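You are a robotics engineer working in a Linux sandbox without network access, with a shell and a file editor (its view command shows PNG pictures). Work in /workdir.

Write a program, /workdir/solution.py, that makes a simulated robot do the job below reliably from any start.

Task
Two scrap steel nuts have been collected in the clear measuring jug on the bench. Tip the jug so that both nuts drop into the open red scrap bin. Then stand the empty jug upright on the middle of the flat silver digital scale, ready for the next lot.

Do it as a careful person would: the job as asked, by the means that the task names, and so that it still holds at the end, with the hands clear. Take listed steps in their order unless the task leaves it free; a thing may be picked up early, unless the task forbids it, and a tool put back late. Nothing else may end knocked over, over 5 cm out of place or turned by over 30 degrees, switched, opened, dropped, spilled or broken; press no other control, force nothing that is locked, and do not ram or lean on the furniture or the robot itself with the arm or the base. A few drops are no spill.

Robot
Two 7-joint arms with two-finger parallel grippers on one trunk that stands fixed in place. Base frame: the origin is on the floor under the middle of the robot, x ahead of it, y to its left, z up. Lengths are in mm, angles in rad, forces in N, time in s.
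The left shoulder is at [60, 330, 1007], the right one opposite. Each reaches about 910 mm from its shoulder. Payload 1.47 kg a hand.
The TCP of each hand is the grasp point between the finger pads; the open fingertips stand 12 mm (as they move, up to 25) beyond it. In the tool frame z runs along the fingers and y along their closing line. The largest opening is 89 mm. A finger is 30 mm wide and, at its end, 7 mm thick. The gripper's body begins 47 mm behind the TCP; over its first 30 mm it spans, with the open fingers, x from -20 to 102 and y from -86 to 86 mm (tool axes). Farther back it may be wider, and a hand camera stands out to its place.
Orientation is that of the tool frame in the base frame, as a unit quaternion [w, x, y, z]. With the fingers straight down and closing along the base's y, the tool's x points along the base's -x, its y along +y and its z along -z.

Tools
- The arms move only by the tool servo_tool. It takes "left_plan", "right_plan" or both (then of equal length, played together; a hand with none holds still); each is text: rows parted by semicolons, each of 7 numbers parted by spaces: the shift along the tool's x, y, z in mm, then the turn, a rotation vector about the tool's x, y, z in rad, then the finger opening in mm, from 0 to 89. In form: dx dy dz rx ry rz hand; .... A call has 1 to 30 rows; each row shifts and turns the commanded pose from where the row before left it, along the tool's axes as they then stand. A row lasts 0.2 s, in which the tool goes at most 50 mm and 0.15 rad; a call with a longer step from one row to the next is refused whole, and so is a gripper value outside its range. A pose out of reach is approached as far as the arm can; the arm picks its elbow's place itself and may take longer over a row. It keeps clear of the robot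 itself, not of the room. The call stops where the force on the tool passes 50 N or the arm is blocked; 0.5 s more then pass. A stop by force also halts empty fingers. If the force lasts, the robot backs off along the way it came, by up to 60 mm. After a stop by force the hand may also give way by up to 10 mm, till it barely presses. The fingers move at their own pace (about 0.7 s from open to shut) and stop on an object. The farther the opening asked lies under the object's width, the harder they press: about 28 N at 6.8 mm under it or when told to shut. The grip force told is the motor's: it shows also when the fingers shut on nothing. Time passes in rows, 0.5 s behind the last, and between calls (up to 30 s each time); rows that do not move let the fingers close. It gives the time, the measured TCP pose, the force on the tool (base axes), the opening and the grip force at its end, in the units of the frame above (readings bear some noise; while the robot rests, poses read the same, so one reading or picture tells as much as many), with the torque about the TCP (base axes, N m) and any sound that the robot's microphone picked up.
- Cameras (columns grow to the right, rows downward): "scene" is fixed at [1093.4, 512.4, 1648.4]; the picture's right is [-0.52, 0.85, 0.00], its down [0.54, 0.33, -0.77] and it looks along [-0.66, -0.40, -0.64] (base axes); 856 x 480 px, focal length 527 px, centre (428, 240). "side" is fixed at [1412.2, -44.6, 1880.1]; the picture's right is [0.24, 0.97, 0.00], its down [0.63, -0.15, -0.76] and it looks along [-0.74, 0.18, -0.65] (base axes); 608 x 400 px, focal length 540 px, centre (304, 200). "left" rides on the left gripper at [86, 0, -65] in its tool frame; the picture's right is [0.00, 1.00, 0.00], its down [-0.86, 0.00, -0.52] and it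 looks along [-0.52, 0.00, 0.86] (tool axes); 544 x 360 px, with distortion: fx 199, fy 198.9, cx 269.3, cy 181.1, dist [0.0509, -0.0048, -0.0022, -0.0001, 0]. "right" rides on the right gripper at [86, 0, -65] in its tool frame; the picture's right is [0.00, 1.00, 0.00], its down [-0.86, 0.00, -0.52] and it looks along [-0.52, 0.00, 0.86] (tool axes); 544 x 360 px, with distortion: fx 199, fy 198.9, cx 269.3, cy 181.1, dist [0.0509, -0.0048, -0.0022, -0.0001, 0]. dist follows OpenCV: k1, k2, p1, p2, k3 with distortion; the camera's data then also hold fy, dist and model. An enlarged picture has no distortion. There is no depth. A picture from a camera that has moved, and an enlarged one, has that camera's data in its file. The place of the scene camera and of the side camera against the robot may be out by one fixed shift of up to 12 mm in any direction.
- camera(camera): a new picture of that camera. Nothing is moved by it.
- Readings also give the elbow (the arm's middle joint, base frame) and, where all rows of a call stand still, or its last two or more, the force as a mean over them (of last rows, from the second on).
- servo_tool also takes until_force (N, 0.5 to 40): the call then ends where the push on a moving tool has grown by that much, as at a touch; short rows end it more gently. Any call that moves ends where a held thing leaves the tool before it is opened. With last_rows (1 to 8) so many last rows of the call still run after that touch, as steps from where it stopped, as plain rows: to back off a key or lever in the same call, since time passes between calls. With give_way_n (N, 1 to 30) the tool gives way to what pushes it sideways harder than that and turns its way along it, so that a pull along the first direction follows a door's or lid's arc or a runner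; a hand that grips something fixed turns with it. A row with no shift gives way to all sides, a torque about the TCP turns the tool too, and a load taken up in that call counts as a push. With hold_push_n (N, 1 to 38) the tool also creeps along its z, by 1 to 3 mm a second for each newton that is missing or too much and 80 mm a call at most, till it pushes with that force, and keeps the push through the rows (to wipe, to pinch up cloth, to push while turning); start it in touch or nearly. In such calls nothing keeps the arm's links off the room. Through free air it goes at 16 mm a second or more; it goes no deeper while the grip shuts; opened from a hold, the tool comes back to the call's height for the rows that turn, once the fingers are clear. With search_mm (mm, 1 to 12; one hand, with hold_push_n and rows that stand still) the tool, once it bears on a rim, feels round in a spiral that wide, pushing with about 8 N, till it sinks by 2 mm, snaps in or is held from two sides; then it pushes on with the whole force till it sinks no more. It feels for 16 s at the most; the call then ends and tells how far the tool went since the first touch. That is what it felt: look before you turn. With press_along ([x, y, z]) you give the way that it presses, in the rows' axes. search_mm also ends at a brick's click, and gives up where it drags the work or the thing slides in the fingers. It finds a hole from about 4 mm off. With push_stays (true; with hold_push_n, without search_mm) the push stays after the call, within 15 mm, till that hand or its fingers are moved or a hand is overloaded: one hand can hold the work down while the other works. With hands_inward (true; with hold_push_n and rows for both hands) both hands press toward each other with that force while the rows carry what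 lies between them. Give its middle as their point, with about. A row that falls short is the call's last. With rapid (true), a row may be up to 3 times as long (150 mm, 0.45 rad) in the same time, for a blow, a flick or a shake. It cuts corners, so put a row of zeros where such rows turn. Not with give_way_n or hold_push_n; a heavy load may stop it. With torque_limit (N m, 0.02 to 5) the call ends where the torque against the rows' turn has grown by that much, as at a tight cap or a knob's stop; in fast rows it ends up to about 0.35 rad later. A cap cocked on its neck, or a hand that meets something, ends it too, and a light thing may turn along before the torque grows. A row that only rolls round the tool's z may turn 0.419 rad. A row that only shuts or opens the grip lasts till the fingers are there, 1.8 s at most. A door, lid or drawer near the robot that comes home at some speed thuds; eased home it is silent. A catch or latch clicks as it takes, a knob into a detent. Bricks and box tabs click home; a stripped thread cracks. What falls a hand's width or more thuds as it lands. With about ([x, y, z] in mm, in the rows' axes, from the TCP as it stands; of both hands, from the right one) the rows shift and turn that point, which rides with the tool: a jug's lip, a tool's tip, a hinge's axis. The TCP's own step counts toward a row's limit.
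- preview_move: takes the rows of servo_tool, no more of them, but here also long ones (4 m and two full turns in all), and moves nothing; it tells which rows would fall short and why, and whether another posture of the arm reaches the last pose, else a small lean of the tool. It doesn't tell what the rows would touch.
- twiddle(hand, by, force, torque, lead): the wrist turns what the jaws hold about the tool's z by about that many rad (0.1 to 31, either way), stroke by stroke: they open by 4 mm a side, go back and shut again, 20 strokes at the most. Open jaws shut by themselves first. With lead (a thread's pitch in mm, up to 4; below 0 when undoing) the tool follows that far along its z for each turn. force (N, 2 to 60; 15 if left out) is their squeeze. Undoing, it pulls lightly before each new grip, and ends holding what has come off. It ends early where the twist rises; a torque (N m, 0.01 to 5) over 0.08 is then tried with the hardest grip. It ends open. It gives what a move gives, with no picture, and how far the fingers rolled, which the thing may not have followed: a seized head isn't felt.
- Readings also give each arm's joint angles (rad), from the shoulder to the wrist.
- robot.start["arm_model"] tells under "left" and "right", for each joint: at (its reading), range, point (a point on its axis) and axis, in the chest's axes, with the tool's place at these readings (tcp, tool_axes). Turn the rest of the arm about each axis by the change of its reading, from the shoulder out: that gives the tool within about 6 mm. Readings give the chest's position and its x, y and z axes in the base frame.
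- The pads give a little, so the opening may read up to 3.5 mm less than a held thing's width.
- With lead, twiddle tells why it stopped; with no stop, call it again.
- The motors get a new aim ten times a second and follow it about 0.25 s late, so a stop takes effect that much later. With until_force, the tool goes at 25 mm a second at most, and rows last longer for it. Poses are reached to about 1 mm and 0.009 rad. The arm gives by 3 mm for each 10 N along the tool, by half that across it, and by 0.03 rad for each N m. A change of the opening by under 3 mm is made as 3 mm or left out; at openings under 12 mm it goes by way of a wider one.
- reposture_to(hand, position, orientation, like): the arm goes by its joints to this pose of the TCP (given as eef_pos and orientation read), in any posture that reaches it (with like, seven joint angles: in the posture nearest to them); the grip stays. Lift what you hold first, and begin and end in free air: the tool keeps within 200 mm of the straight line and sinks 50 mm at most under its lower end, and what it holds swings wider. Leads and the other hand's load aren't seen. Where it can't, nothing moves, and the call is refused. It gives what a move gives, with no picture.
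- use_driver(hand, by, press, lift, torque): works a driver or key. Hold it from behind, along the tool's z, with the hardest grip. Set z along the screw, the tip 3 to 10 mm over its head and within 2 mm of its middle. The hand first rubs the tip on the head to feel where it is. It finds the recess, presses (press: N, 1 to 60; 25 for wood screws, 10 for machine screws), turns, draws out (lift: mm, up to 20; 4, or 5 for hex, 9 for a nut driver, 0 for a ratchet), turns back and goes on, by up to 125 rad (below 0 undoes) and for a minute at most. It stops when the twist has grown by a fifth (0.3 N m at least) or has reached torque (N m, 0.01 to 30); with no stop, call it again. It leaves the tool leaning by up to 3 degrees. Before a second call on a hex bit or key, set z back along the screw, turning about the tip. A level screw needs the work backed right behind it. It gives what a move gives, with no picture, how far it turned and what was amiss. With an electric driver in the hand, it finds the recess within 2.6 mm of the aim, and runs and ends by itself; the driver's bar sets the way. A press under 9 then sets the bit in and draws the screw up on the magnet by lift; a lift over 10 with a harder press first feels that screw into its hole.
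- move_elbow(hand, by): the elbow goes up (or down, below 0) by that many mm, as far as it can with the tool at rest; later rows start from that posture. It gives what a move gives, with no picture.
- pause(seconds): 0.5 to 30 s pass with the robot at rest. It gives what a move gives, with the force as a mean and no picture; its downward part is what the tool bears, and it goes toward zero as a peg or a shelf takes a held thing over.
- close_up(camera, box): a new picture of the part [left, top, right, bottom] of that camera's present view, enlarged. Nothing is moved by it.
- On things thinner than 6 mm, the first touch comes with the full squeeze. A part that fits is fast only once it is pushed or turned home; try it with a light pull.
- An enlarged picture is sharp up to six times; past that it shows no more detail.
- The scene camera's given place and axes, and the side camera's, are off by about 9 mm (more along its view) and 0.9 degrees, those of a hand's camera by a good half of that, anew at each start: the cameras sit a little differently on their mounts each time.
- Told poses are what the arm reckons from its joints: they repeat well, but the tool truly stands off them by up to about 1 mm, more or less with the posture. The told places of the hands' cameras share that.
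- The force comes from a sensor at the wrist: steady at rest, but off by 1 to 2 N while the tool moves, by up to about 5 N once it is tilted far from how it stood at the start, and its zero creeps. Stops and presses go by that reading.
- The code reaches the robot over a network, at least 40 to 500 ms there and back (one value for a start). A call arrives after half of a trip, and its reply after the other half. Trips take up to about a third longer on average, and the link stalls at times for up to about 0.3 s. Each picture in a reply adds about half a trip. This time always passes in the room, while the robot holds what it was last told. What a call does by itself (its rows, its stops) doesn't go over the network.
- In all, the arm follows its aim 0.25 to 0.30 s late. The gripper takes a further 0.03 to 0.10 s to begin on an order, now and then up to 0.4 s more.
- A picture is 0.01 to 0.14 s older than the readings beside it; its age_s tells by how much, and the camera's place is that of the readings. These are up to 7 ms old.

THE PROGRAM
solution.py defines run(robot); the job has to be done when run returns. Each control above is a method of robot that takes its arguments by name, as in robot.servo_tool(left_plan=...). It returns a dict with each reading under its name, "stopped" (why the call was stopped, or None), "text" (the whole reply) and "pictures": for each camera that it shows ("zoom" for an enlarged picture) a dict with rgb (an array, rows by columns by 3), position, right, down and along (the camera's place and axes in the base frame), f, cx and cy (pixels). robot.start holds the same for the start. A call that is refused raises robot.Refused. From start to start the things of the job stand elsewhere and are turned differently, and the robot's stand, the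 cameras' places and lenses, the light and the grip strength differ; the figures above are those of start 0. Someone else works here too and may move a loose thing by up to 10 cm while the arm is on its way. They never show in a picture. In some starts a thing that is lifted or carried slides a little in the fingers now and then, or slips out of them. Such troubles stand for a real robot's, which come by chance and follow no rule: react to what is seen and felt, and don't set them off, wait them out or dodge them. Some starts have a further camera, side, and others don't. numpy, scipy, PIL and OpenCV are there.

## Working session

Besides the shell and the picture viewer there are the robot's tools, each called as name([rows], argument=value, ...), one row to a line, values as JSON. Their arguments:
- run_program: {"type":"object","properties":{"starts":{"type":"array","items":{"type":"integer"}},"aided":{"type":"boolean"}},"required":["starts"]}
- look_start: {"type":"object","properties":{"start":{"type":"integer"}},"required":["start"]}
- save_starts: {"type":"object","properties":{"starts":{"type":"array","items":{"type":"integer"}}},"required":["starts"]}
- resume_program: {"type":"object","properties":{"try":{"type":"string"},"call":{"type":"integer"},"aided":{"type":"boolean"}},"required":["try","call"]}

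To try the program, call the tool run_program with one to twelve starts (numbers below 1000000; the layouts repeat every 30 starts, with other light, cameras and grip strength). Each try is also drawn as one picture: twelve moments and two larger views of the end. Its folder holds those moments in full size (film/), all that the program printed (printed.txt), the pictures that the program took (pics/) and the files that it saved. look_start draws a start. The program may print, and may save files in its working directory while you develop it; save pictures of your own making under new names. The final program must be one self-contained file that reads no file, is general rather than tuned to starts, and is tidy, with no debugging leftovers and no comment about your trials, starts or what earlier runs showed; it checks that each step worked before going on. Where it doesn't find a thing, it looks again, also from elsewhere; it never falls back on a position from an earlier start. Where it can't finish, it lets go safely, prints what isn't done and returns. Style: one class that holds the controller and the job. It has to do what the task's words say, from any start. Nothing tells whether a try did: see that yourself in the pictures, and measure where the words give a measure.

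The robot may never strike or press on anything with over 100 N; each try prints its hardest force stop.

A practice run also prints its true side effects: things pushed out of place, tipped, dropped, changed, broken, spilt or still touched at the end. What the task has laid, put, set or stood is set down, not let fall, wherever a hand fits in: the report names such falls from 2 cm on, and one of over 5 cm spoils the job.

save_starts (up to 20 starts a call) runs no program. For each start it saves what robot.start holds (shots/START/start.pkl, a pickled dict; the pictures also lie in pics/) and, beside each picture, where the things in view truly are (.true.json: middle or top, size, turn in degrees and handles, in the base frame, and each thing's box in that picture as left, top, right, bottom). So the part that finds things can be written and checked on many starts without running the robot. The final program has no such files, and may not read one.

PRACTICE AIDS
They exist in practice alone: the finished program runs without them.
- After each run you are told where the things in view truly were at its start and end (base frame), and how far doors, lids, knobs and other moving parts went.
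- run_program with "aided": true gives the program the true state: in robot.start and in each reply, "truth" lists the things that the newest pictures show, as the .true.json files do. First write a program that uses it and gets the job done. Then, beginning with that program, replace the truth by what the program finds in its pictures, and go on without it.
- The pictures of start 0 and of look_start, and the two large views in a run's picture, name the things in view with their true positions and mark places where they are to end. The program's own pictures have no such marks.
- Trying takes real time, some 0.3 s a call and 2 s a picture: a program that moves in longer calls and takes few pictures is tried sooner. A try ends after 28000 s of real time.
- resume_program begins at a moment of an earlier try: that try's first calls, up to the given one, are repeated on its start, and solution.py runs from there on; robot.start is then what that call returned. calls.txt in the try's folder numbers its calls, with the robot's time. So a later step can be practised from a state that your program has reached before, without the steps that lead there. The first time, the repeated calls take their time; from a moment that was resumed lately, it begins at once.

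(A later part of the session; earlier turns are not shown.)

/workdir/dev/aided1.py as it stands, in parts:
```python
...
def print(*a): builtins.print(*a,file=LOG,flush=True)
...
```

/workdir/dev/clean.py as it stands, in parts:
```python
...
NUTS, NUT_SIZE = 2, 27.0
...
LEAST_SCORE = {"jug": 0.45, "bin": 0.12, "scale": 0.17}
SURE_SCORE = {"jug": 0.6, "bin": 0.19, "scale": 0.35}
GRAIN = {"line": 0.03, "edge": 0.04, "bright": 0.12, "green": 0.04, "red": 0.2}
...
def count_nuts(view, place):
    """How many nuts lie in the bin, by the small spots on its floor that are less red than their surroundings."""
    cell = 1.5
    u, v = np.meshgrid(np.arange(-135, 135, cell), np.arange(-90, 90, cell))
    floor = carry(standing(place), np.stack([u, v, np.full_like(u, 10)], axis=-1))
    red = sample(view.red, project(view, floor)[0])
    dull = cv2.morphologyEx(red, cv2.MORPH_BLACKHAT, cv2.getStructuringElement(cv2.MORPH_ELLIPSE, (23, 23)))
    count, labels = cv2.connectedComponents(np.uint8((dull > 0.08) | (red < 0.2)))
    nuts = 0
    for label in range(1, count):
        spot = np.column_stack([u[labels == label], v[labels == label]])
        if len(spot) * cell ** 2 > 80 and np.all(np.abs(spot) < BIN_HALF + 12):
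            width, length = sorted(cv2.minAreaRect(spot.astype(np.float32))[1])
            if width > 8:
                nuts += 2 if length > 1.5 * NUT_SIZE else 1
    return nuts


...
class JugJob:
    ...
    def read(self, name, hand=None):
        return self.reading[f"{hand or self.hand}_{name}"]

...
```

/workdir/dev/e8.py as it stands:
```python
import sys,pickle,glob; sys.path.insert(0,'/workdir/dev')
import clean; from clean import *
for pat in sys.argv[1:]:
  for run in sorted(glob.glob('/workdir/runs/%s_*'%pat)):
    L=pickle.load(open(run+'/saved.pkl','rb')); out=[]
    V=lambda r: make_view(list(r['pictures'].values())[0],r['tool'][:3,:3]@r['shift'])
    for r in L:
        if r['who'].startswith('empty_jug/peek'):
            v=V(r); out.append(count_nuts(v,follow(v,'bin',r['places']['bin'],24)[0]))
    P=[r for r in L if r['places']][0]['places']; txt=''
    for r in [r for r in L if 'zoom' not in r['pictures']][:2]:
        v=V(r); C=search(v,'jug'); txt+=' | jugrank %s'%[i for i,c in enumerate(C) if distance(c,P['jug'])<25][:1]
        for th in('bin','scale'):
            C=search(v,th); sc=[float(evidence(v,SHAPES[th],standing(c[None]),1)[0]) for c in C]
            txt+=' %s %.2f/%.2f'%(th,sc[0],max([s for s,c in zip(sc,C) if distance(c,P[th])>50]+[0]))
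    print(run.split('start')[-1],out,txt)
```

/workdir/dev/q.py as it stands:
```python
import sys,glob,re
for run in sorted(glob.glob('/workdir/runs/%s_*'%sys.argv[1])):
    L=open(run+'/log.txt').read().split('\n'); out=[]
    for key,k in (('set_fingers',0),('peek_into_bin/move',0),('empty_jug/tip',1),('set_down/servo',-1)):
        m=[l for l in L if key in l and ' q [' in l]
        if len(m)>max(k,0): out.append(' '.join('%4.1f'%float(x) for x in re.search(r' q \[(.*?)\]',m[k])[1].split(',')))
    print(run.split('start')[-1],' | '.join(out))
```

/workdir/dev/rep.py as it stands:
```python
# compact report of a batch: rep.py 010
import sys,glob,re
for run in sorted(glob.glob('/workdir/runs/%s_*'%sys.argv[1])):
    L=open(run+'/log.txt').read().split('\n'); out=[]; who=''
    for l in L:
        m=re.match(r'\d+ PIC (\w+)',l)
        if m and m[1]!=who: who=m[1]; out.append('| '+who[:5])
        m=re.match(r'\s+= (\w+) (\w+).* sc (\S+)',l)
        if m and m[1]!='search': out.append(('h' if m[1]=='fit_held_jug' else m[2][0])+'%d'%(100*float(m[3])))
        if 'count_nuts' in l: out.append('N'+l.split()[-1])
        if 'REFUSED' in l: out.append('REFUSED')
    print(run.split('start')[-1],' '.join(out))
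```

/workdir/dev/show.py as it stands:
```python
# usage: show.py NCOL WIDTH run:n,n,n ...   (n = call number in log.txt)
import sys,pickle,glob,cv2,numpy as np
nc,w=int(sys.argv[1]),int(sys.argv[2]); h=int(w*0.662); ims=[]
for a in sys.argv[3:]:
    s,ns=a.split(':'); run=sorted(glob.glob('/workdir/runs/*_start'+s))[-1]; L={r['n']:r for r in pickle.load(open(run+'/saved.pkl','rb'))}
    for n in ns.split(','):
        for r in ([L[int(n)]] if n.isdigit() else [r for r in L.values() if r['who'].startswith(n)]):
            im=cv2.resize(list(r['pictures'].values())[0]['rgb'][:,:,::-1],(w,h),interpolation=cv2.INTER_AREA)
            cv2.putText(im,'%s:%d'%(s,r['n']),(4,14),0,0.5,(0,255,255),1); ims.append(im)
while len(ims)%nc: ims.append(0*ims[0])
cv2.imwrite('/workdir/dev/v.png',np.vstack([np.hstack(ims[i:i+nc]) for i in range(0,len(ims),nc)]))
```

```bash
cd /workdir && python3 - <<'EOF'
s=open('dev/clean.py').read()
def rep(a,b):
    global s
    assert s.count(a)==1,(s.count(a),a); s=s.replace(a,b)
rep("""    dull = cv2.morphologyEx(red, cv2.MORPH_BLACKHAT, cv2.getStructuringElement(cv2.MORPH_ELLIPSE, (23, 23)))
    count, labels = cv2.connectedComponents(np.uint8((dull > 0.08) | (red < 0.2)))
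""","""    dull = np.minimum(*(cv2.morphologyEx(red, cv2.MORPH_BLACKHAT, np.ones(bar)) for bar in ((1, 41), (41, 1))))
    count, labels = cv2.connectedComponents(np.uint8((dull > 0.11) | (red < 0.2)))
""")
rep("""            width, length = sorted(cv2.minAreaRect(spot.astype(np.float32))[1])
            if width > 8:
                nuts += 2 if length > 1.5 * NUT_SIZE else 1
""","""            nuts += 2 if max(cv2.minAreaRect(spot.astype(np.float32))[1]) > 1.4 * NUT_SIZE else 1
""")
open('dev/clean.py','w').write(s)
EOF
python3 dev/e8.py 010; python3 dev/show.py 4 420 101:2 103:2 105:2 108:2 2>&1 | tail -1; head -12 runs/010_start103/log.txt | cut -c1-200
```

```text
101 []  | jugrank [] bin 0.36/0.15 scale 0.84/0.29 | jugrank [0] bin 0.36/0.00 scale 0.88/0.08
102 [0, 2]  | jugrank [0] bin 0.31/0.09 scale 0.83/0.22 | jugrank [0] bin 0.36/0.00 scale 0.74/0.00
103 [0, 2]  | jugrank [] bin 0.27/0.11 scale 0.85/0.27 | jugrank [0] bin 0.37/0.00 scale 0.86/0.10
104 [0, 2]  | jugrank [0] bin 0.28/0.00 scale 0.84/0.26 | jugrank [0] bin 0.32/0.00 scale 0.76/0.06
105 [0, 2]  | jugrank [] bin 0.33/0.17 scale 0.82/0.27 | jugrank [0] bin 0.39/0.00 scale 0.85/0.21
106 [0, 2]  | jugrank [0] bin 0.35/0.15 scale 0.85/0.30 | jugrank [0] bin 0.37/0.00 scale 0.80/0.06
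107 [0, 2]  | jugrank [0] bin 0.36/0.12 scale 0.84/0.37 | jugrank [0] bin 0.37/0.00 scale 0.66/0.51
108 [0, 2]  | jugrank [] bin 0.33/0.13 scale 0.84/0.27 | jugrank [0] bin 0.39/0.00 scale 0.88/0.07
109 [0, 2]  | jugrank [0] bin 0.29/0.00 scale 0.84/0.26 | jugrank [0] bin 0.34/0.00 scale 0.62/0.10
110 [0, 2]  | jugrank [0] bin 0.33/0.00 scale 0.86/0.27 | jugrank [0] bin 0.34/0.13 scale 0.67/0.33
KeyError: 'n'
1 survey/go_to_station t 4.2 None [400.2, -199.7, 1249.9] F [0.4, 0.2, 0.4] w 88.9 q [0.52, -0.89, 0.04, 2.33, -0.51, 0.94, 0.7] 
2 PIC survey/look {'camera': 'right'}
     = search jug [726.8, -143.5, 855.0] 132 sc 0.45
3 PIC survey/look_closer/look {'camera': 'right', 'box': [174, 69, 321, 167]}
     = follow jug [735.0, -145.0, 846.5] 127 sc 0.43
     = search bin [607.1, 147.5, 850.0] 0 sc 0.27
4 PIC survey/look_closer/look {'camera': 'right', 'box': [0, 88, 230, 241]}
     = follow bin [603.1, 143.5, 850.0] 1 sc 0.22
     = search scale [660.0, -66.0, 868.0] 0 sc 0.85
5 PIC survey/look_closer/look {'camera': 'right', 'box': [140, 114, 295, 217]}
     = follow scale [660.0, -67.0, 868.0] 0 sc 0.81
6 survey/go_to_station t 11.0 None [399.7, 199.8, 1250.2] F [-0.9, -0.6, -0.3] w 88.9 q [0.51, -0.89, 0.05, 2.33, -0.5, 0.94, 0.7] 
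```

```bash
cd /workdir && sed -i "s/L={r\['n'\]:r for r in pickle.load(open(run+'\/saved.pkl','rb'))}/L={r.get('n',i):dict(r,n=r.get('n',i)) for i,r in enumerate(pickle.load(open(run+'\/saved.pkl','rb')))}/" dev/show.py && python3 dev/show.py 3 520 103:0,4 105:0,4 108:0,4 ; grep -h END runs/010_start10{3,5,8}/log.txt; grep -h 'jug' runs/010_start108/log.txt | head -8 | cut -c1-150
```

```text
END {'jug': [665.25, -54.75, 868.0, -0.11], 'bin': [611.88, 157.88, 850.0, 0.03], 'scale': [666.5, -53.5, 868.0, 0.01]} shift [-5.0, 0.0, 3.0]
END {'jug': [713.5, 40.75, 868.0, -0.17], 'bin': [749.25, 243.25, 850.0, 3.13], 'scale': [710.0, 43.0, 868.0, -0.0]} shift [3.9, -0.0, -3.4]
END {'jug': [651.0, -73.5, 868.0, -0.6], 'bin': [752.25, 150.5, 850.0, 3.17], 'scale': [656.0, -77.0, 868.0, 0.01]} shift [-3.9, 0.0, 4.3]
     = search jug [725.5, -145.8, 850.5] -39 sc 0.42
     = follow jug [749.0, -148.0, 833.0] 124 sc 0.36
     = search jug [741.0, -57.0, 846.5] 55 sc 0.38
     = follow jug [750.5, -62.2, 847.0] 127 sc 0.36
     = search jug [653.0, 341.0, 850.0] -5 sc 0.62
     = follow jug [652.0, 340.0, 850.0] 2 sc 0.82
     = search jug [641.8, 332.0, 860.0] 1 sc 0.72
     = follow jug [649.0, 330.8, 847.0] 0 sc 0.91Traceback (most recent call last):
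  File "/workdir/dev/show.py", line 7, in <module>
    for r in ([L[int(n)]] if n.isdigit() else [r for r in L.values() if r['who'].startswith(n)]):
               ~^^^^^^^^
KeyError: 0
```

View /workdir/dev/v.png

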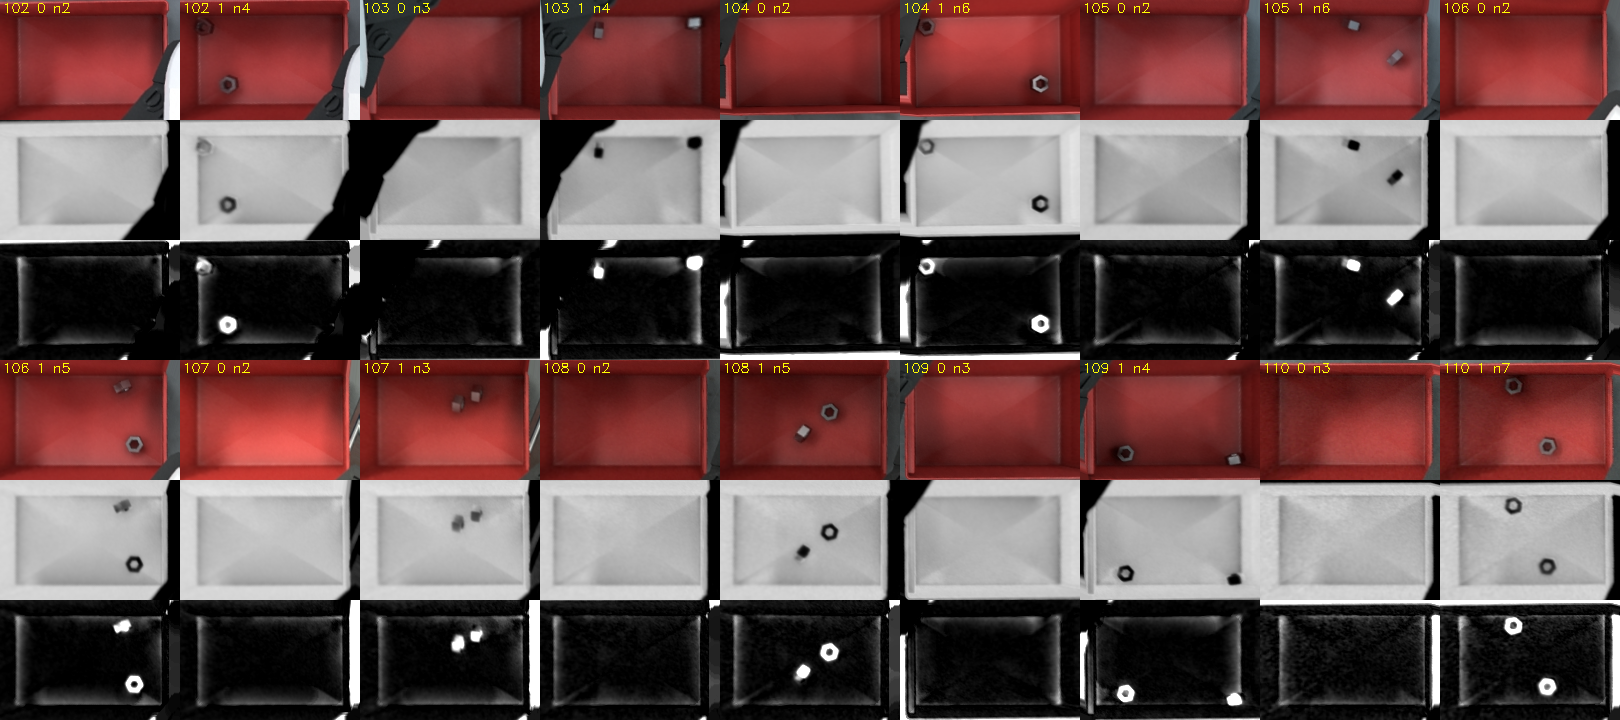

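```bash
cd /workdir && grep 'PIC survey/look ' runs/010_start10{3,5,8}/log.txt; python3 dev/show.py 3 520 103:2,7 105:2,7 108:2,7
```

```text
runs/010_start103/log.txt:2 PIC survey/look {'camera': 'right'}
runs/010_start103/log.txt:7 PIC survey/look {'camera': 'left'}
runs/010_start105/log.txt:2 PIC survey/look {'camera': 'right'}
runs/010_start105/log.txt:7 PIC survey/look {'camera': 'left'}
runs/010_start108/log.txt:2 PIC survey/look {'camera': 'right'}
runs/010_start108/log.txt:7 PIC survey/look {'camera': 'left'}
runs/010_start108/log.txt:12 PIC survey/look {'camera': 'right'}
runs/010_start108/log.txt:17 PIC survey/look {'camera': 'left'}
```

View /workdir/dev/v.png

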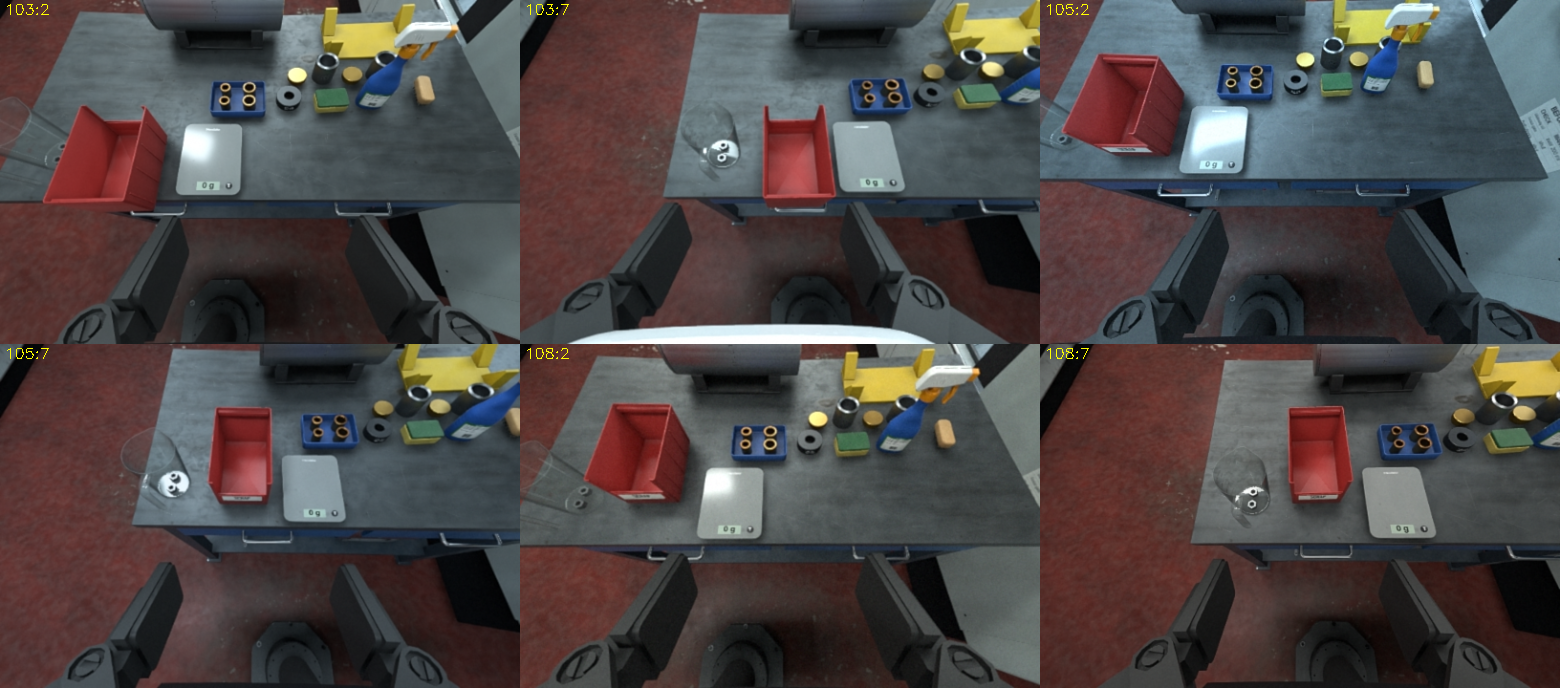

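```bash
cd /workdir && sed -i 's/SURE_SCORE = {"jug": 0.6, "bin": 0.19, "scale": 0.35}/SURE_SCORE = {"jug": 0.6, "bin": 0.19, "scale": 0.42}/' dev/clean.py && cat dev/clean.py dev/tail.py > solution.py
```

```text
(no output)
```

run_program(starts=[111,112,113,114,115,126])

```text
start 111: the program ran to its end; ended at 76 s after 42 calls; force stops 0; side effects: none; picture: runs/014_start111/film.png
truly, at the start (base frame, mm): measuring jug middle [685.0, 422.0, 922.0], turned 180.0 degrees; scrap bin middle [722.0, 254.0, 912.0], turned -101.0 degrees; M16 nut middle [680.0, 422.0, 860.0], turned -90.0 degrees; M16 nut middle [720.0, 422.0, 860.0], turned -90.0 degrees; kitchen scale pan top [708.0, 12.0, 868.0], turned -90.0 degrees
truly, at the end (base frame, mm): measuring jug middle [696.0, 17.0, 940.0], turned 154.0 degrees; scrap bin middle [722.0, 253.0, 912.0], turned -100.0 degrees; M16 nut middle [734.0, 267.0, 866.0], turned 54.0 degrees; M16 nut middle [661.0, 245.0, 860.0], turned 44.0 degrees; kitchen scale pan top [708.0, 12.0, 868.0], turned -90.0 degrees; kitchen scale tare button middle [604.0, -43.0, 869.0], slid to -0.0 (shut 0.0, open 2.0); kitchen scale middle [690.0, 12.0, 859.0], turned -90.0 degrees; small bronze bush middle [870.0, -18.0, 871.0], turned -90.0 degrees; large bronze bush middle [870.0, -93.0, 871.0], turned -50.0 degrees
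truly, parts that move: left bench drawer slides from 0 (shut) to 400 (open) mm: 0 at the start, 0 to 0 on the way, 0 at the end; kitchen scale tare button slides from 0 (shut) to 2 (open) mm: -0 at the start, -0 to -0 on the way, -0 at the end
The jug stands on the scale.

start 112: the program ran to its end; ended at 96 s after 64 calls; force stops 0; side effects: none; picture: runs/014_start112/film.png
truly, at the start (base frame, mm): measuring jug middle [635.0, 357.0, 922.0], turned 180.0 degrees; scrap bin middle [694.0, 188.0, 912.0], turned 83.0 degrees; M16 nut middle [630.0, 357.0, 860.0], turned -90.0 degrees; M16 nut middle [670.0, 357.0, 860.0], turned -90.0 degrees; kitchen scale pan top [658.0, -53.0, 868.0], turned -90.0 degrees; kitchen scale tare button middle [554.0, -108.0, 869.0], slid to -0.0 (shut 0.0, open 2.0); kitchen scale middle [640.0, -53.0, 859.0], turned -90.0 degrees
truly, at the end (base frame, mm): measuring jug middle [646.0, -47.0, 940.0], turned 149.0 degrees; scrap bin middle [694.0, 188.0, 912.0], turned 83.0 degrees; M16 nut middle [657.0, 159.0, 860.0], turned 33.0 degrees; M16 nut middle [694.0, 133.0, 860.0], turned 108.0 degrees; kitchen scale pan top [658.0, -53.0, 868.0], turned -90.0 degrees; kitchen scale tare button middle [554.0, -108.0, 869.0], slid to -0.0 (shut 0.0, open 2.0); kitchen scale middle [640.0, -53.0, 859.0], turned -90.0 degrees; small bronze bush middle [820.0, -83.0, 871.0], turned -90.0 degrees
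truly, parts that move: kitchen scale tare button slides from 0 (shut) to 2 (open) mm: -0 at the start, -0 to -0 on the way, -0 at the end; left bench drawer slides from 0 (shut) to 400 (open) mm: 0 at the start, 0 to 0 on the way, 0 at the end
Trouble: the jug slipped out of the fingers
The jug stands on the scale.

start 113: the program ran to its end; ended at 75 s after 42 calls; force stops 0; side effects: none; picture: runs/014_start113/film.png
truly, at the start (base frame, mm): measuring jug middle [635.0, 405.0, 922.0], turned 180.0 degrees; scrap bin middle [759.0, 205.0, 912.0], turned -100.0 degrees; M16 nut middle [630.0, 405.0, 860.0], turned -90.0 degrees; M16 nut middle [670.0, 405.0, 860.0], turned -90.0 degrees; kitchen scale pan top [658.0, -5.0, 868.0], turned -90.0 degrees
truly, at the end (base frame, mm): measuring jug middle [645.0, 1.0, 940.0], turned 150.0 degrees; scrap bin middle [759.0, 204.0, 912.0], turned -100.0 degrees; M16 nut middle [790.0, 256.0, 866.0], turned -15.0 degrees; M16 nut middle [744.0, 254.0, 866.0], turned 57.0 degrees; kitchen scale pan top [658.0, -5.0, 868.0], turned -90.0 degrees; kitchen scale tare button middle [554.0, -60.0, 869.0], slid to -0.0 (shut 0.0, open 2.0); kitchen scale middle [640.0, -5.0, 859.0], turned -90.0 degrees; small bronze bush middle [820.0, -35.0, 871.0], turned -90.0 degrees
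truly, parts that move: kitchen scale tare button slides from 0 (shut) to 2 (open) mm: -0 at the start, -0 to -0 on the way, -0 at the end; left bench drawer slides from 0 (shut) to 400 (open) mm: 0 at the start, 0 to 0 on the way, 0 at the end
The jug stands on the scale.

start 114: the program ran to its end; ended at 71 s after 39 calls; force stops 0; side effects: none; picture: runs/014_start114/film.png
truly, at the start (base frame, mm): measuring jug middle [724.0, 250.0, 922.0], turned 180.0 degrees; scrap bin middle [675.0, 76.0, 912.0], turned 104.0 degrees; M16 nut middle [719.0, 250.0, 860.0], turned -90.0 degrees; M16 nut middle [759.0, 250.0, 860.0], turned -90.0 degrees; kitchen scale pan top [747.0, -160.0, 868.0], turned -90.0 degrees
truly, at the end (base frame, mm): measuring jug middle [735.0, -159.0, 940.0], turned 171.0 degrees; scrap bin middle [674.0, 74.0, 912.0], turned 105.0 degrees; M16 nut middle [591.0, 23.0, 860.0], turned -113.0 degrees; M16 nut middle [615.0, 16.0, 860.0], turned 21.0 degrees; kitchen scale pan top [747.0, -160.0, 868.0], turned -90.0 degrees; kitchen scale tare button middle [643.0, -215.0, 869.0], slid to -0.0 (shut 0.0, open 2.0); kitchen scale middle [729.0, -160.0, 859.0], turned -90.0 degrees; small bronze bush middle [909.0, -190.0, 871.0], turned -90.0 degrees
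truly, parts that move: left bench drawer slides from 0 (shut) to 400 (open) mm: 0 at the start, 0 to 0 on the way, 0 at the end; kitchen scale tare button slides from 0 (shut) to 2 (open) mm: -0 at the start, -0 to -0 on the way, -0 at the end; right bench drawer slides from 0 (shut) to 400 (open) mm: 0 at the start, 0 to 0 on the way, 0 at the end
The jug stands on the scale.

start 115: the program ran to its end; ended at 78 s after 42 calls; force stops 0; side effects: none; picture: runs/014_start115/film.png
truly, at the start (base frame, mm): measuring jug middle [635.0, 292.0, 922.0], turned 180.0 degrees; scrap bin middle [627.0, 110.0, 912.0], turned 77.0 degrees; M16 nut middle [630.0, 292.0, 860.0], turned -90.0 degrees; M16 nut middle [670.0, 292.0, 860.0], turned -90.0 degrees; kitchen scale pan top [658.0, -118.0, 868.0], turned -90.0 degrees
truly, at the end (base frame, mm): measuring jug middle [645.0, -114.0, 940.0], turned 160.0 degrees; scrap bin middle [627.0, 108.0, 912.0], turned 78.0 degrees; M16 nut middle [554.0, 165.0, 860.0], turned -47.0 degrees; M16 nut middle [559.0, 73.0, 860.0], turned -109.0 degrees; kitchen scale pan top [658.0, -118.0, 868.0], turned -90.0 degrees; kitchen scale tare button middle [554.0, -173.0, 869.0], slid to -0.0 (shut 0.0, open 2.0); kitchen scale middle [640.0, -118.0, 859.0], turned -90.0 degrees; small bronze bush middle [820.0, -148.0, 871.0], turned -90.0 degrees
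truly, parts that move: kitchen scale tare button slides from 0 (shut) to 2 (open) mm: -0 at the start, -0 to -0 on the way, -0 at the end; left bench drawer slides from 0 (shut) to 400 (open) mm: 0 at the start, 0 to 0 on the way, 0 at the end
The jug stands on the scale.

start 126: the program ran to its end; ended at 70 s after 39 calls; force stops 0; side effects: none; picture: runs/014_start126/film.png
truly, at the start (base frame, mm): measuring jug middle [487.0, 129.0, 922.0], turned -135.0 degrees; scrap bin middle [704.0, 99.0, 912.0], turned -49.0 degrees; M16 nut middle [483.0, 125.0, 860.0], turned -45.0 degrees; M16 nut middle [511.0, 153.0, 860.0], turned -45.0 degrees; kitchen scale pan top [793.0, -145.0, 868.0], turned -45.0 degrees
truly, at the end (base frame, mm): measuring jug middle [778.0, -149.0, 940.0], turned -165.0 degrees; scrap bin middle [702.0, 99.0, 912.0], turned -48.0 degrees; M16 nut middle [668.0, 11.0, 866.0], turned -71.0 degrees; M16 nut middle [662.0, 75.0, 866.0], turned -130.0 degrees; kitchen scale pan top [793.0, -145.0, 868.0], turned -45.0 degrees; kitchen scale tare button middle [758.0, -257.0, 869.0], slid to -0.0 (shut 0.0, open 2.0); kitchen scale middle [780.0, -158.0, 859.0], turned -45.0 degrees; small bronze bush middle [928.0, -52.0, 871.0], turned -45.0 degrees
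truly, parts that move: left bench drawer slides from 0 (shut) to 400 (open) mm: 0 at the start, 0 to 0 on the way, 0 at the end; kitchen scale tare button slides from 0 (shut) to 2 (open) mm: -0 at the start, -0 to -0 on the way, -0 at the end
The jug stands on the scale.
```

```bash
cd /workdir; python3 dev/rep.py 014; python3 dev/q.py 014; cut -c1-190 runs/014_start112/log.txt | sed -n 18,75p
```

```text
111 | surve j40 j39 j38 b35 s73 j95 | take_ j76 j91 j75 j82 h83 b21 | empty h68 b20 h66 b21 N2 | stand h69 s50 h77 s36 | check j52 j62 s76
112 | surve j37 j41 j39 b24 s74 j94 | take_ j77 j93 j82 j84 | surve j86 b27 s81 | take_ j74 j89 j77 j84 h80 b23 | empty h62 b22 h71 b22 N2 | stand h69 s69 h67 s32 | check j54 j68 s80
113 | surve j45 j39 j38 b38 s70 j89 | take_ j73 j90 j77 j84 h79 b27 | empty h65 b24 h66 b24 N2 | stand h60 s49 h64 s30 | check j50 j62 s77
114 | surve j75 b21 s72 | take_ j77 j85 j86 j83 h84 b15 | empty h66 b20 h69 b20 N2 | stand h76 s56 h87 s43 | check j55 j59 s72
115 | surve j44 j43 j48 b25 s74 j90 | take_ j82 j94 j82 j89 h79 b21 | empty h67 b23 h70 b23 N2 | stand h56 s49 h84 s40 | check j56 j62 s77
126 | surve j96 b24 s57 | take_ j78 j93 j83 j87 h86 b25 | empty h64 b24 h59 b25 N2 | stand h72 s63 h81 s37 | check j57 j67 s74
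111  0.1  0.3 -0.4  2.5 -0.4 -1.0  0.2 |  0.3 -0.0 -0.5  2.0 -1.5 -0.3  0.7 |  0.6  0.3 -0.7  2.3 -0.3 -1.0 -1.8
112 -0.4  0.2  0.3  2.8 -0.0 -1.1 -0.1 |  1.5 -0.8 -1.2  2.1 -1.8  0.5  0.4 |  1.5 -1.0 -1.3  2.4 -2.9  0.6 -0.1
113 -0.0  0.2 -0.3  2.7 -0.3 -1.1  0.1 |  0.2  0.1 -0.3  1.7 -1.8 -0.3  1.0 |  0.6  0.4 -0.7  2.2 -0.3 -0.9 -1.7
114  0.2  0.1 -0.1  2.3 -2.8  0.5  2.9 |  1.9 -0.1 -1.6  1.7 -3.1 -0.2  2.2 |  1.7 -0.6 -1.3  2.2 -3.0  0.5  0.2
115  1.4 -0.6 -1.3  2.6 -2.7  0.7  2.3 |  0.8 -0.2 -0.7  2.0 -2.1 -0.2  1.2 |  1.4 -0.8 -1.1  2.4 -3.0  0.5  0.1
126  0.0  0.4  0.9  2.6  0.2 -1.0 -0.4 | -0.4  0.3  0.9  1.7 -1.3 -0.0  0.3 | -0.7  0.8  1.4  1.8 -2.9  0.4  0.1
12 take_jug/overlook_jug/move/servo t 17.4 None [499.4, 364.4, 1168.8] F [0.0, -0.6, 0.0] w 60.0 0.1 q [0.55, -0.76, -0.49, 2.37, -0.55, 0.71, 0.31] 
13 PIC take_jug/overlook_jug/look {'camera': 'left'}
     = follow jug [645.8, 362.5, 858.5] 1 sc 0.77
14 PIC take_jug/overlook_jug/look_closer/look {'camera': 'left', 'box': [150, 75, 388, 233]}
     = follow jug [645.5, 362.0, 858.0] -1 sc 0.93
15 take_jug/approach_handle/move/servo t 21.2 None [487.5, 363.6, 983.9] F [-0.2, -0.1, 0.1] w 60.0 0.1 q [-0.5, -0.16, 0.24, 3.02, -0.34, -0.96, 0.14] 
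16 PIC take_jug/approach_handle/look {'camera': 'left'}
     = follow jug [643.6, 361.7, 856.5] 1 sc 0.82
17 take_jug/approach_handle/move/servo t 23.3 None [549.4, 359.3, 945.5] F [0.0, -0.3, 0.2] w 60.0 0.0 q [-0.42, 0.19, 0.33, 2.81, -0.05, -1.07, -0.06] 
18 PIC take_jug/approach_handle/look {'camera': 'left'}
     = follow jug [643.3, 360.4, 850.0] 0 sc 0.84
19 take_jug/set_fingers/servo t 25.3 None [549.2, 359.6, 945.6] F [0.1, -0.3, 0.3] w 21.6 27.8 q [-0.42, 0.19, 0.33, 2.81, -0.04, -1.07, -0.06] 
20 PIC take_jug/look {'camera': 'left'}
21 take_jug/move_jug/move/servo t 28.8 stopped in row 11 (left hand): the held thing left the tool; the commanded pose is now the measured one [548.9, 360.3, 1091.3] F [-0.2, -0.3, 0.5] w 0.
22 let_go/back_away/set_fingers/servo t 30.0 None [549.0, 360.4, 1091.2] F [0.2, -0.4, 0.2] w 60.0 0.0 q [-0.34, -0.37, 0.11, 2.74, -0.44, -0.5, 0.36] 
23 let_go/back_away/move/servo t 31.2 None [483.0, 358.7, 1114.1] F [0.2, -0.2, -0.1] w 60.0 0.0 q [-0.13, -0.72, -0.15, 2.88, -0.65, -0.29, 0.46] 
24 let_go/back_away/rise/move/servo t 32.0 None [483.1, 358.7, 1114.5] F [0.2, -0.3, 0.1] w 60.0 0.0 q [-0.13, -0.72, -0.16, 2.88, -0.65, -0.28, 0.46] 
25 let_go/rise/move/servo t 33.2 None [482.7, 358.2, 1190.0] F [0.0, -0.1, 0.5] w 60.0 0.0 q [0.11, -0.84, -0.27, 2.71, -0.63, 0.04, 0.43] 
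26 survey/go_to_station t 35.0 None [399.5, 199.1, 1250.1] F [0.2, -0.1, 0.2] w 60.0 0.2 q [0.52, -0.89, 0.04, 2.33, -0.5, 0.94, 0.7] 
27 PIC survey/search_with/look {'camera': 'left'}
28 PIC survey/search_with/look_closer/look {'camera': 'left', 'box': [103, 129, 272, 241]}
     = follow jug [551.5, 363.5, 853.0] -7 sc 0.86
29 PIC survey/search_with/look_closer/look {'camera': 'left', 'box': [154, 60, 381, 211]}
     = follow bin [685.5, 194.6, 850.0] -6 sc 0.27
30 PIC survey/search_with/look_closer/look {'camera': 'left', 'box': [283, 113, 443, 219]}
     = follow scale [650.0, -45.5, 868.0] 0 sc 0.81
31 survey/go_to_station t 39.2 None [400.0, -200.2, 1250.2] F [0.5, -0.2, 0.2] w 88.7 0.0 q [0.52, -0.88, 0.04, 2.32, -0.51, 0.95, 0.7] 
32 PIC survey/search_with/look {'camera': 'right'}
33 survey/go_to_station t 41.5 None [301.3, -419.1, 1329.9] F [0.0, 0.1, 0.0] w 88.7 0.2 q [0.16, -1.0, -0.15, 1.96, -0.28, 1.46, 0.16] 
34 take_jug/overlook_jug/move/servo t 43.3 None [406.4, 383.4, 1163.5] F [0.2, -0.1, 0.1] w 60.0 0.0 q [0.55, -1.17, -0.48, 2.53, -0.57, 0.95, 0.18] 
35 PIC take_jug/overlook_jug/look {'camera': 'left'}
     = follow jug [553.5, 363.8, 853.5] -6 sc 0.74
36 PIC take_jug/overlook_jug/look_closer/look {'camera': 'left', 'box': [146, 69, 390, 230]}
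     = follow jug [553.5, 363.5, 852.5] -4 sc 0.89
37 take_jug/approach_handle/move/servo t 47.4 None [394.3, 375.3, 983.8] F [0.2, -0.1, 0.0] w 60.0 0.0 q [0.3, -1.37, -1.4, 3.09, -2.21, 0.24, 0.87] 
38 PIC take_jug/approach_handle/look {'camera': 'left'}
     = follow jug [553.0, 362.6, 850.0] -6 sc 0.77
39 take_jug/approach_handle/move/servo t 49.4 None [459.2, 371.8, 945.8] F [-0.1, -0.2, 0.2] w 60.0 0.2 q [0.78, -1.53, -1.63, 2.91, -2.56, 0.53, 1.03] 
40 PIC take_jug/approach_handle/look {'camera': 'left'}
     = follow jug [553.7, 362.1, 849.5] -5 sc 0.84
41 take_jug/set_fingers/servo t 51.4 None [458.8, 372.3, 945.6] F [0.1, 0.0, 0.3] w 21.6 27.7 q [0.78, -1.53, -1.63, 2.91, -2.56, 0.53, 1.04] 
42 PIC take_jug/look {'camera': 'left'}
43 take_jug/move_jug/move/servo t 55.4 None [458.7, 371.9, 1109.3] F [0.2, -0.1, -2.2] w 21.6 27.6 q [0.77, -1.4, -0.95, 2.8, -1.7, 0.54, 0.83] 
44 PIC take_jug/look_at_held_jug/look {'camera': 'left'}
     = fit_held_jug change [0.0, -0.0, 0.6] [-0.0, 0.1, -0.1] sc 0.80
     = follow bin [688.5, 194.6, 850.0] -5 sc 0.23
45 empty_jug/peek_into_bin/move/servo t 58.6 None [635.3, 263.4, 1175.7] F [0.2, 0.2, -2.3] w 21.6 28.0 q [1.52, -0.85, -1.18, 2.15, -1.8, 0.46, 0.42] 
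46 PIC empty_jug/peek_into_bin/look_at_held_jug/look {'camera': 'left'}
     = fit_held_jug change [1.5, -0.0, -1.5] [0.0, 2.3, 0.1] sc 0.62
     = follow bin [693.5, 195.6, 850.0] -6 sc 0.22
47 empty_jug/tip/move_jug/move/servo t 63.0 None [633.3, 307.2, 1078.4] F [0.2, -0.1, -2.2] w 21.9 27.7 q [1.5, -1.0, -1.39, 2.26, -2.52, 0.39, -0.04] 
48 empty_jug/tip/move_jug/move/servo t 66.8 None [614.3, 271.8, 1091.7] F [-0.1, -0.3, -1.4] w 21.9 28.2 q [1.49, -0.99, -1.32, 2.39, -2.92, 0.56, -0.13] thud, thud
49 empty_jug/tip/move_jug/move/servo t 70.8 None [614.0, 333.7, 1127.5] F [0.1, -0.3, -1.2] w 21.9 27.7 q [1.35, -0.95, -1.24, 2.26, -1.79, 0.36, 0.23] 
50 empty_jug/peek_into_bin/move/servo t 72.1 None [640.2, 264.2, 1175.6] F [0.3, -0.1, -1.5] w 21.9 27.7 q [1.53, -0.83, -1.2, 2.13, -1.79, 0.45, 0.42] 
51 PIC empty_jug/peek_into_bin/look_at_held_jug/look {'camera': 'left'}
     = fit_held_jug change [0.9, -0.0, 0.3] [0.0, -0.3, -1.9] sc 0.71
     = follow bin [693.5, 195.6, 850.0] -6 sc 0.22
     = count_nuts 2
```

View /workdir/runs/014_start112/film.png

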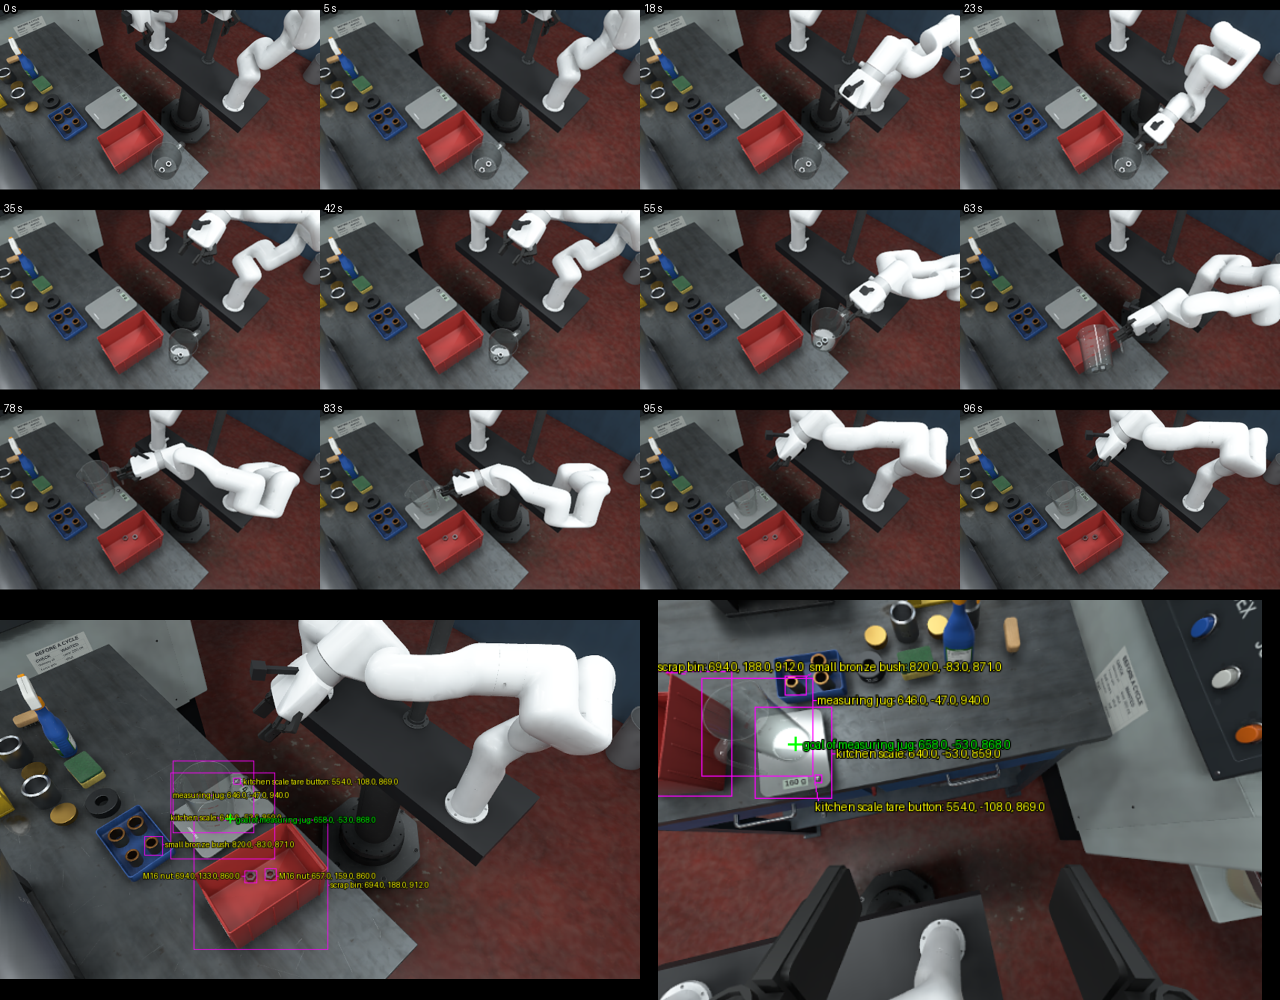

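```bash
cd /workdir && grep '^21 ' runs/014_start112/log.txt; sed -n 19,23p runs/014_start112/calls.txt | cut -c1-220; cat > solution.py <<'EOF'
import numpy as np, cv2
from scipy.spatial.transform import Rotation
def run(robot):
    r=robot.start
    w,x,y,z=r['left_orientation']; R=Rotation.from_quat([x,y,z,w]).as_matrix()
    d=R.T@np.array([0,0,13.75]); ims=[]
    for i in range(6):
        r=robot.servo_tool(left_plan=';'.join(['%.3f %.3f %.3f 0 0 0 0'%tuple(d)]*2))
        print(r['clock'],r['stopped'],r['left_eef_pos'],r['left_wrist_force'],r['left_torque'],r['left_width'],r['left_grip_force'],r.get('heard'))
        p=robot.close_up(camera='scene',box=[330,250,600,450])['pictures']['zoom']['rgb']
        ims.append(cv2.resize(p[:,:,::-1],(480,356)))
    cv2.imwrite('seq.png',np.vstack([np.hstack(ims[:3]),np.hstack(ims[3:])]))
EOF
```

```text
21 take_jug/move_jug/move/servo t 28.8 stopped in row 11 (left hand): the held thing left the tool; the commanded pose is now the measured one [548.9, 360.3, 1091.3] F [-0.2, -0.3, 0.5] w 0.0 23.0 q [-0.34, -0.37, 0.11, 2.74, -0.44, -0.5, 0.36] 
19 25.3 s servo_tool
20 25.4 s camera
21 28.8 s servo_tool
22 30.0 s servo_tool
23 31.2 s servo_tool
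```

resume_program(try="014_start112", call=20)

```text
start 112: the program ran to its end; ended at 34 s after 12 calls; force stops 0; side effects: jug tipped; jug is still touched; picture: runs/015_start112/film.png
truly, at the start (base frame, mm): measuring jug middle [635.0, 357.0, 922.0], turned 180.0 degrees; scrap bin middle [694.0, 188.0, 912.0], turned 83.0 degrees; M16 nut middle [630.0, 357.0, 860.0], turned -90.0 degrees; M16 nut middle [670.0, 357.0, 860.0], turned -90.0 degrees; kitchen scale pan top [658.0, -53.0, 868.0], turned -90.0 degrees; kitchen scale tare button middle [554.0, -108.0, 869.0], slid to -0.0 (shut 0.0, open 2.0); kitchen scale middle [640.0, -53.0, 859.0], turned -90.0 degrees
truly, at the end (base frame, mm): measuring jug middle [577.0, 362.0, 999.0], turned -176.0 degrees; scrap bin middle [694.0, 188.0, 912.0], turned 83.0 degrees; M16 nut middle [556.0, 359.0, 935.0], turned -88.0 degrees; M16 nut middle [575.0, 364.0, 920.0], turned -89.0 degrees; kitchen scale pan top [658.0, -53.0, 868.0], turned -90.0 degrees
truly, parts that move: kitchen scale tare button slides from 0 (shut) to 2 (open) mm: -0 at the start, -0 to -0 on the way, -0 at the end; left bench drawer slides from 0 (shut) to 400 (open) mm: 0 at the start, 0 to 0 on the way, 0 at the end
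26.4 None [548.8, 359.7, 972.9] [0.5, -0.6, 0.0] [0.07, 0.02, -0.01] 21.6 18.3 None
27.6 None [548.4, 360.2, 999.6] [-0.1, 0.0, -1.7] [0.03, 0.27, 0.05] 21.6 27.8 None
28.8 None [548.5, 359.9, 1027.1] [0.2, 0.1, -2.3] [0.0, 0.25, -0.01] 21.6 28.2 None
30.7 None [548.7, 359.5, 1056.5] [-0.3, 0.2, 5.1] [0.14, 0.03, 0.06] 21.9 28.0 None
32.6 None [549.3, 359.6, 1082.7] [0.0, 0.0, -2.3] [0.0, 0.08, 0.02] 21.9 27.8 None
33.8 None [548.8, 359.4, 1110.1] [-0.4, 0.0, -2.1] [0.01, 0.09, 0.03] 21.9 28.3 None
```

View /workdir/runs/015_start112/seq.png

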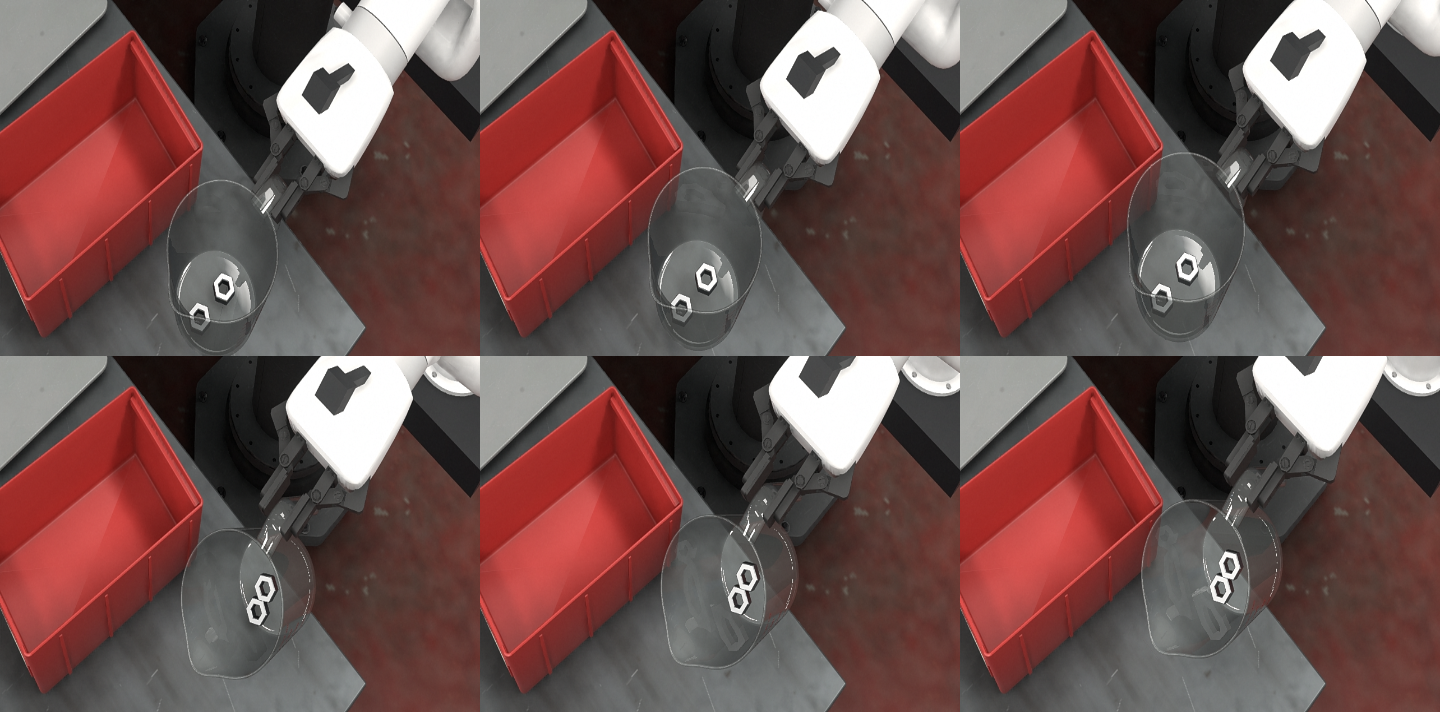

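```bash
cd /workdir && cat dev/clean.py dev/tail.py > solution.py && cp dev/clean.py dev/clean_pinch.py
```

```text
(no output)
```

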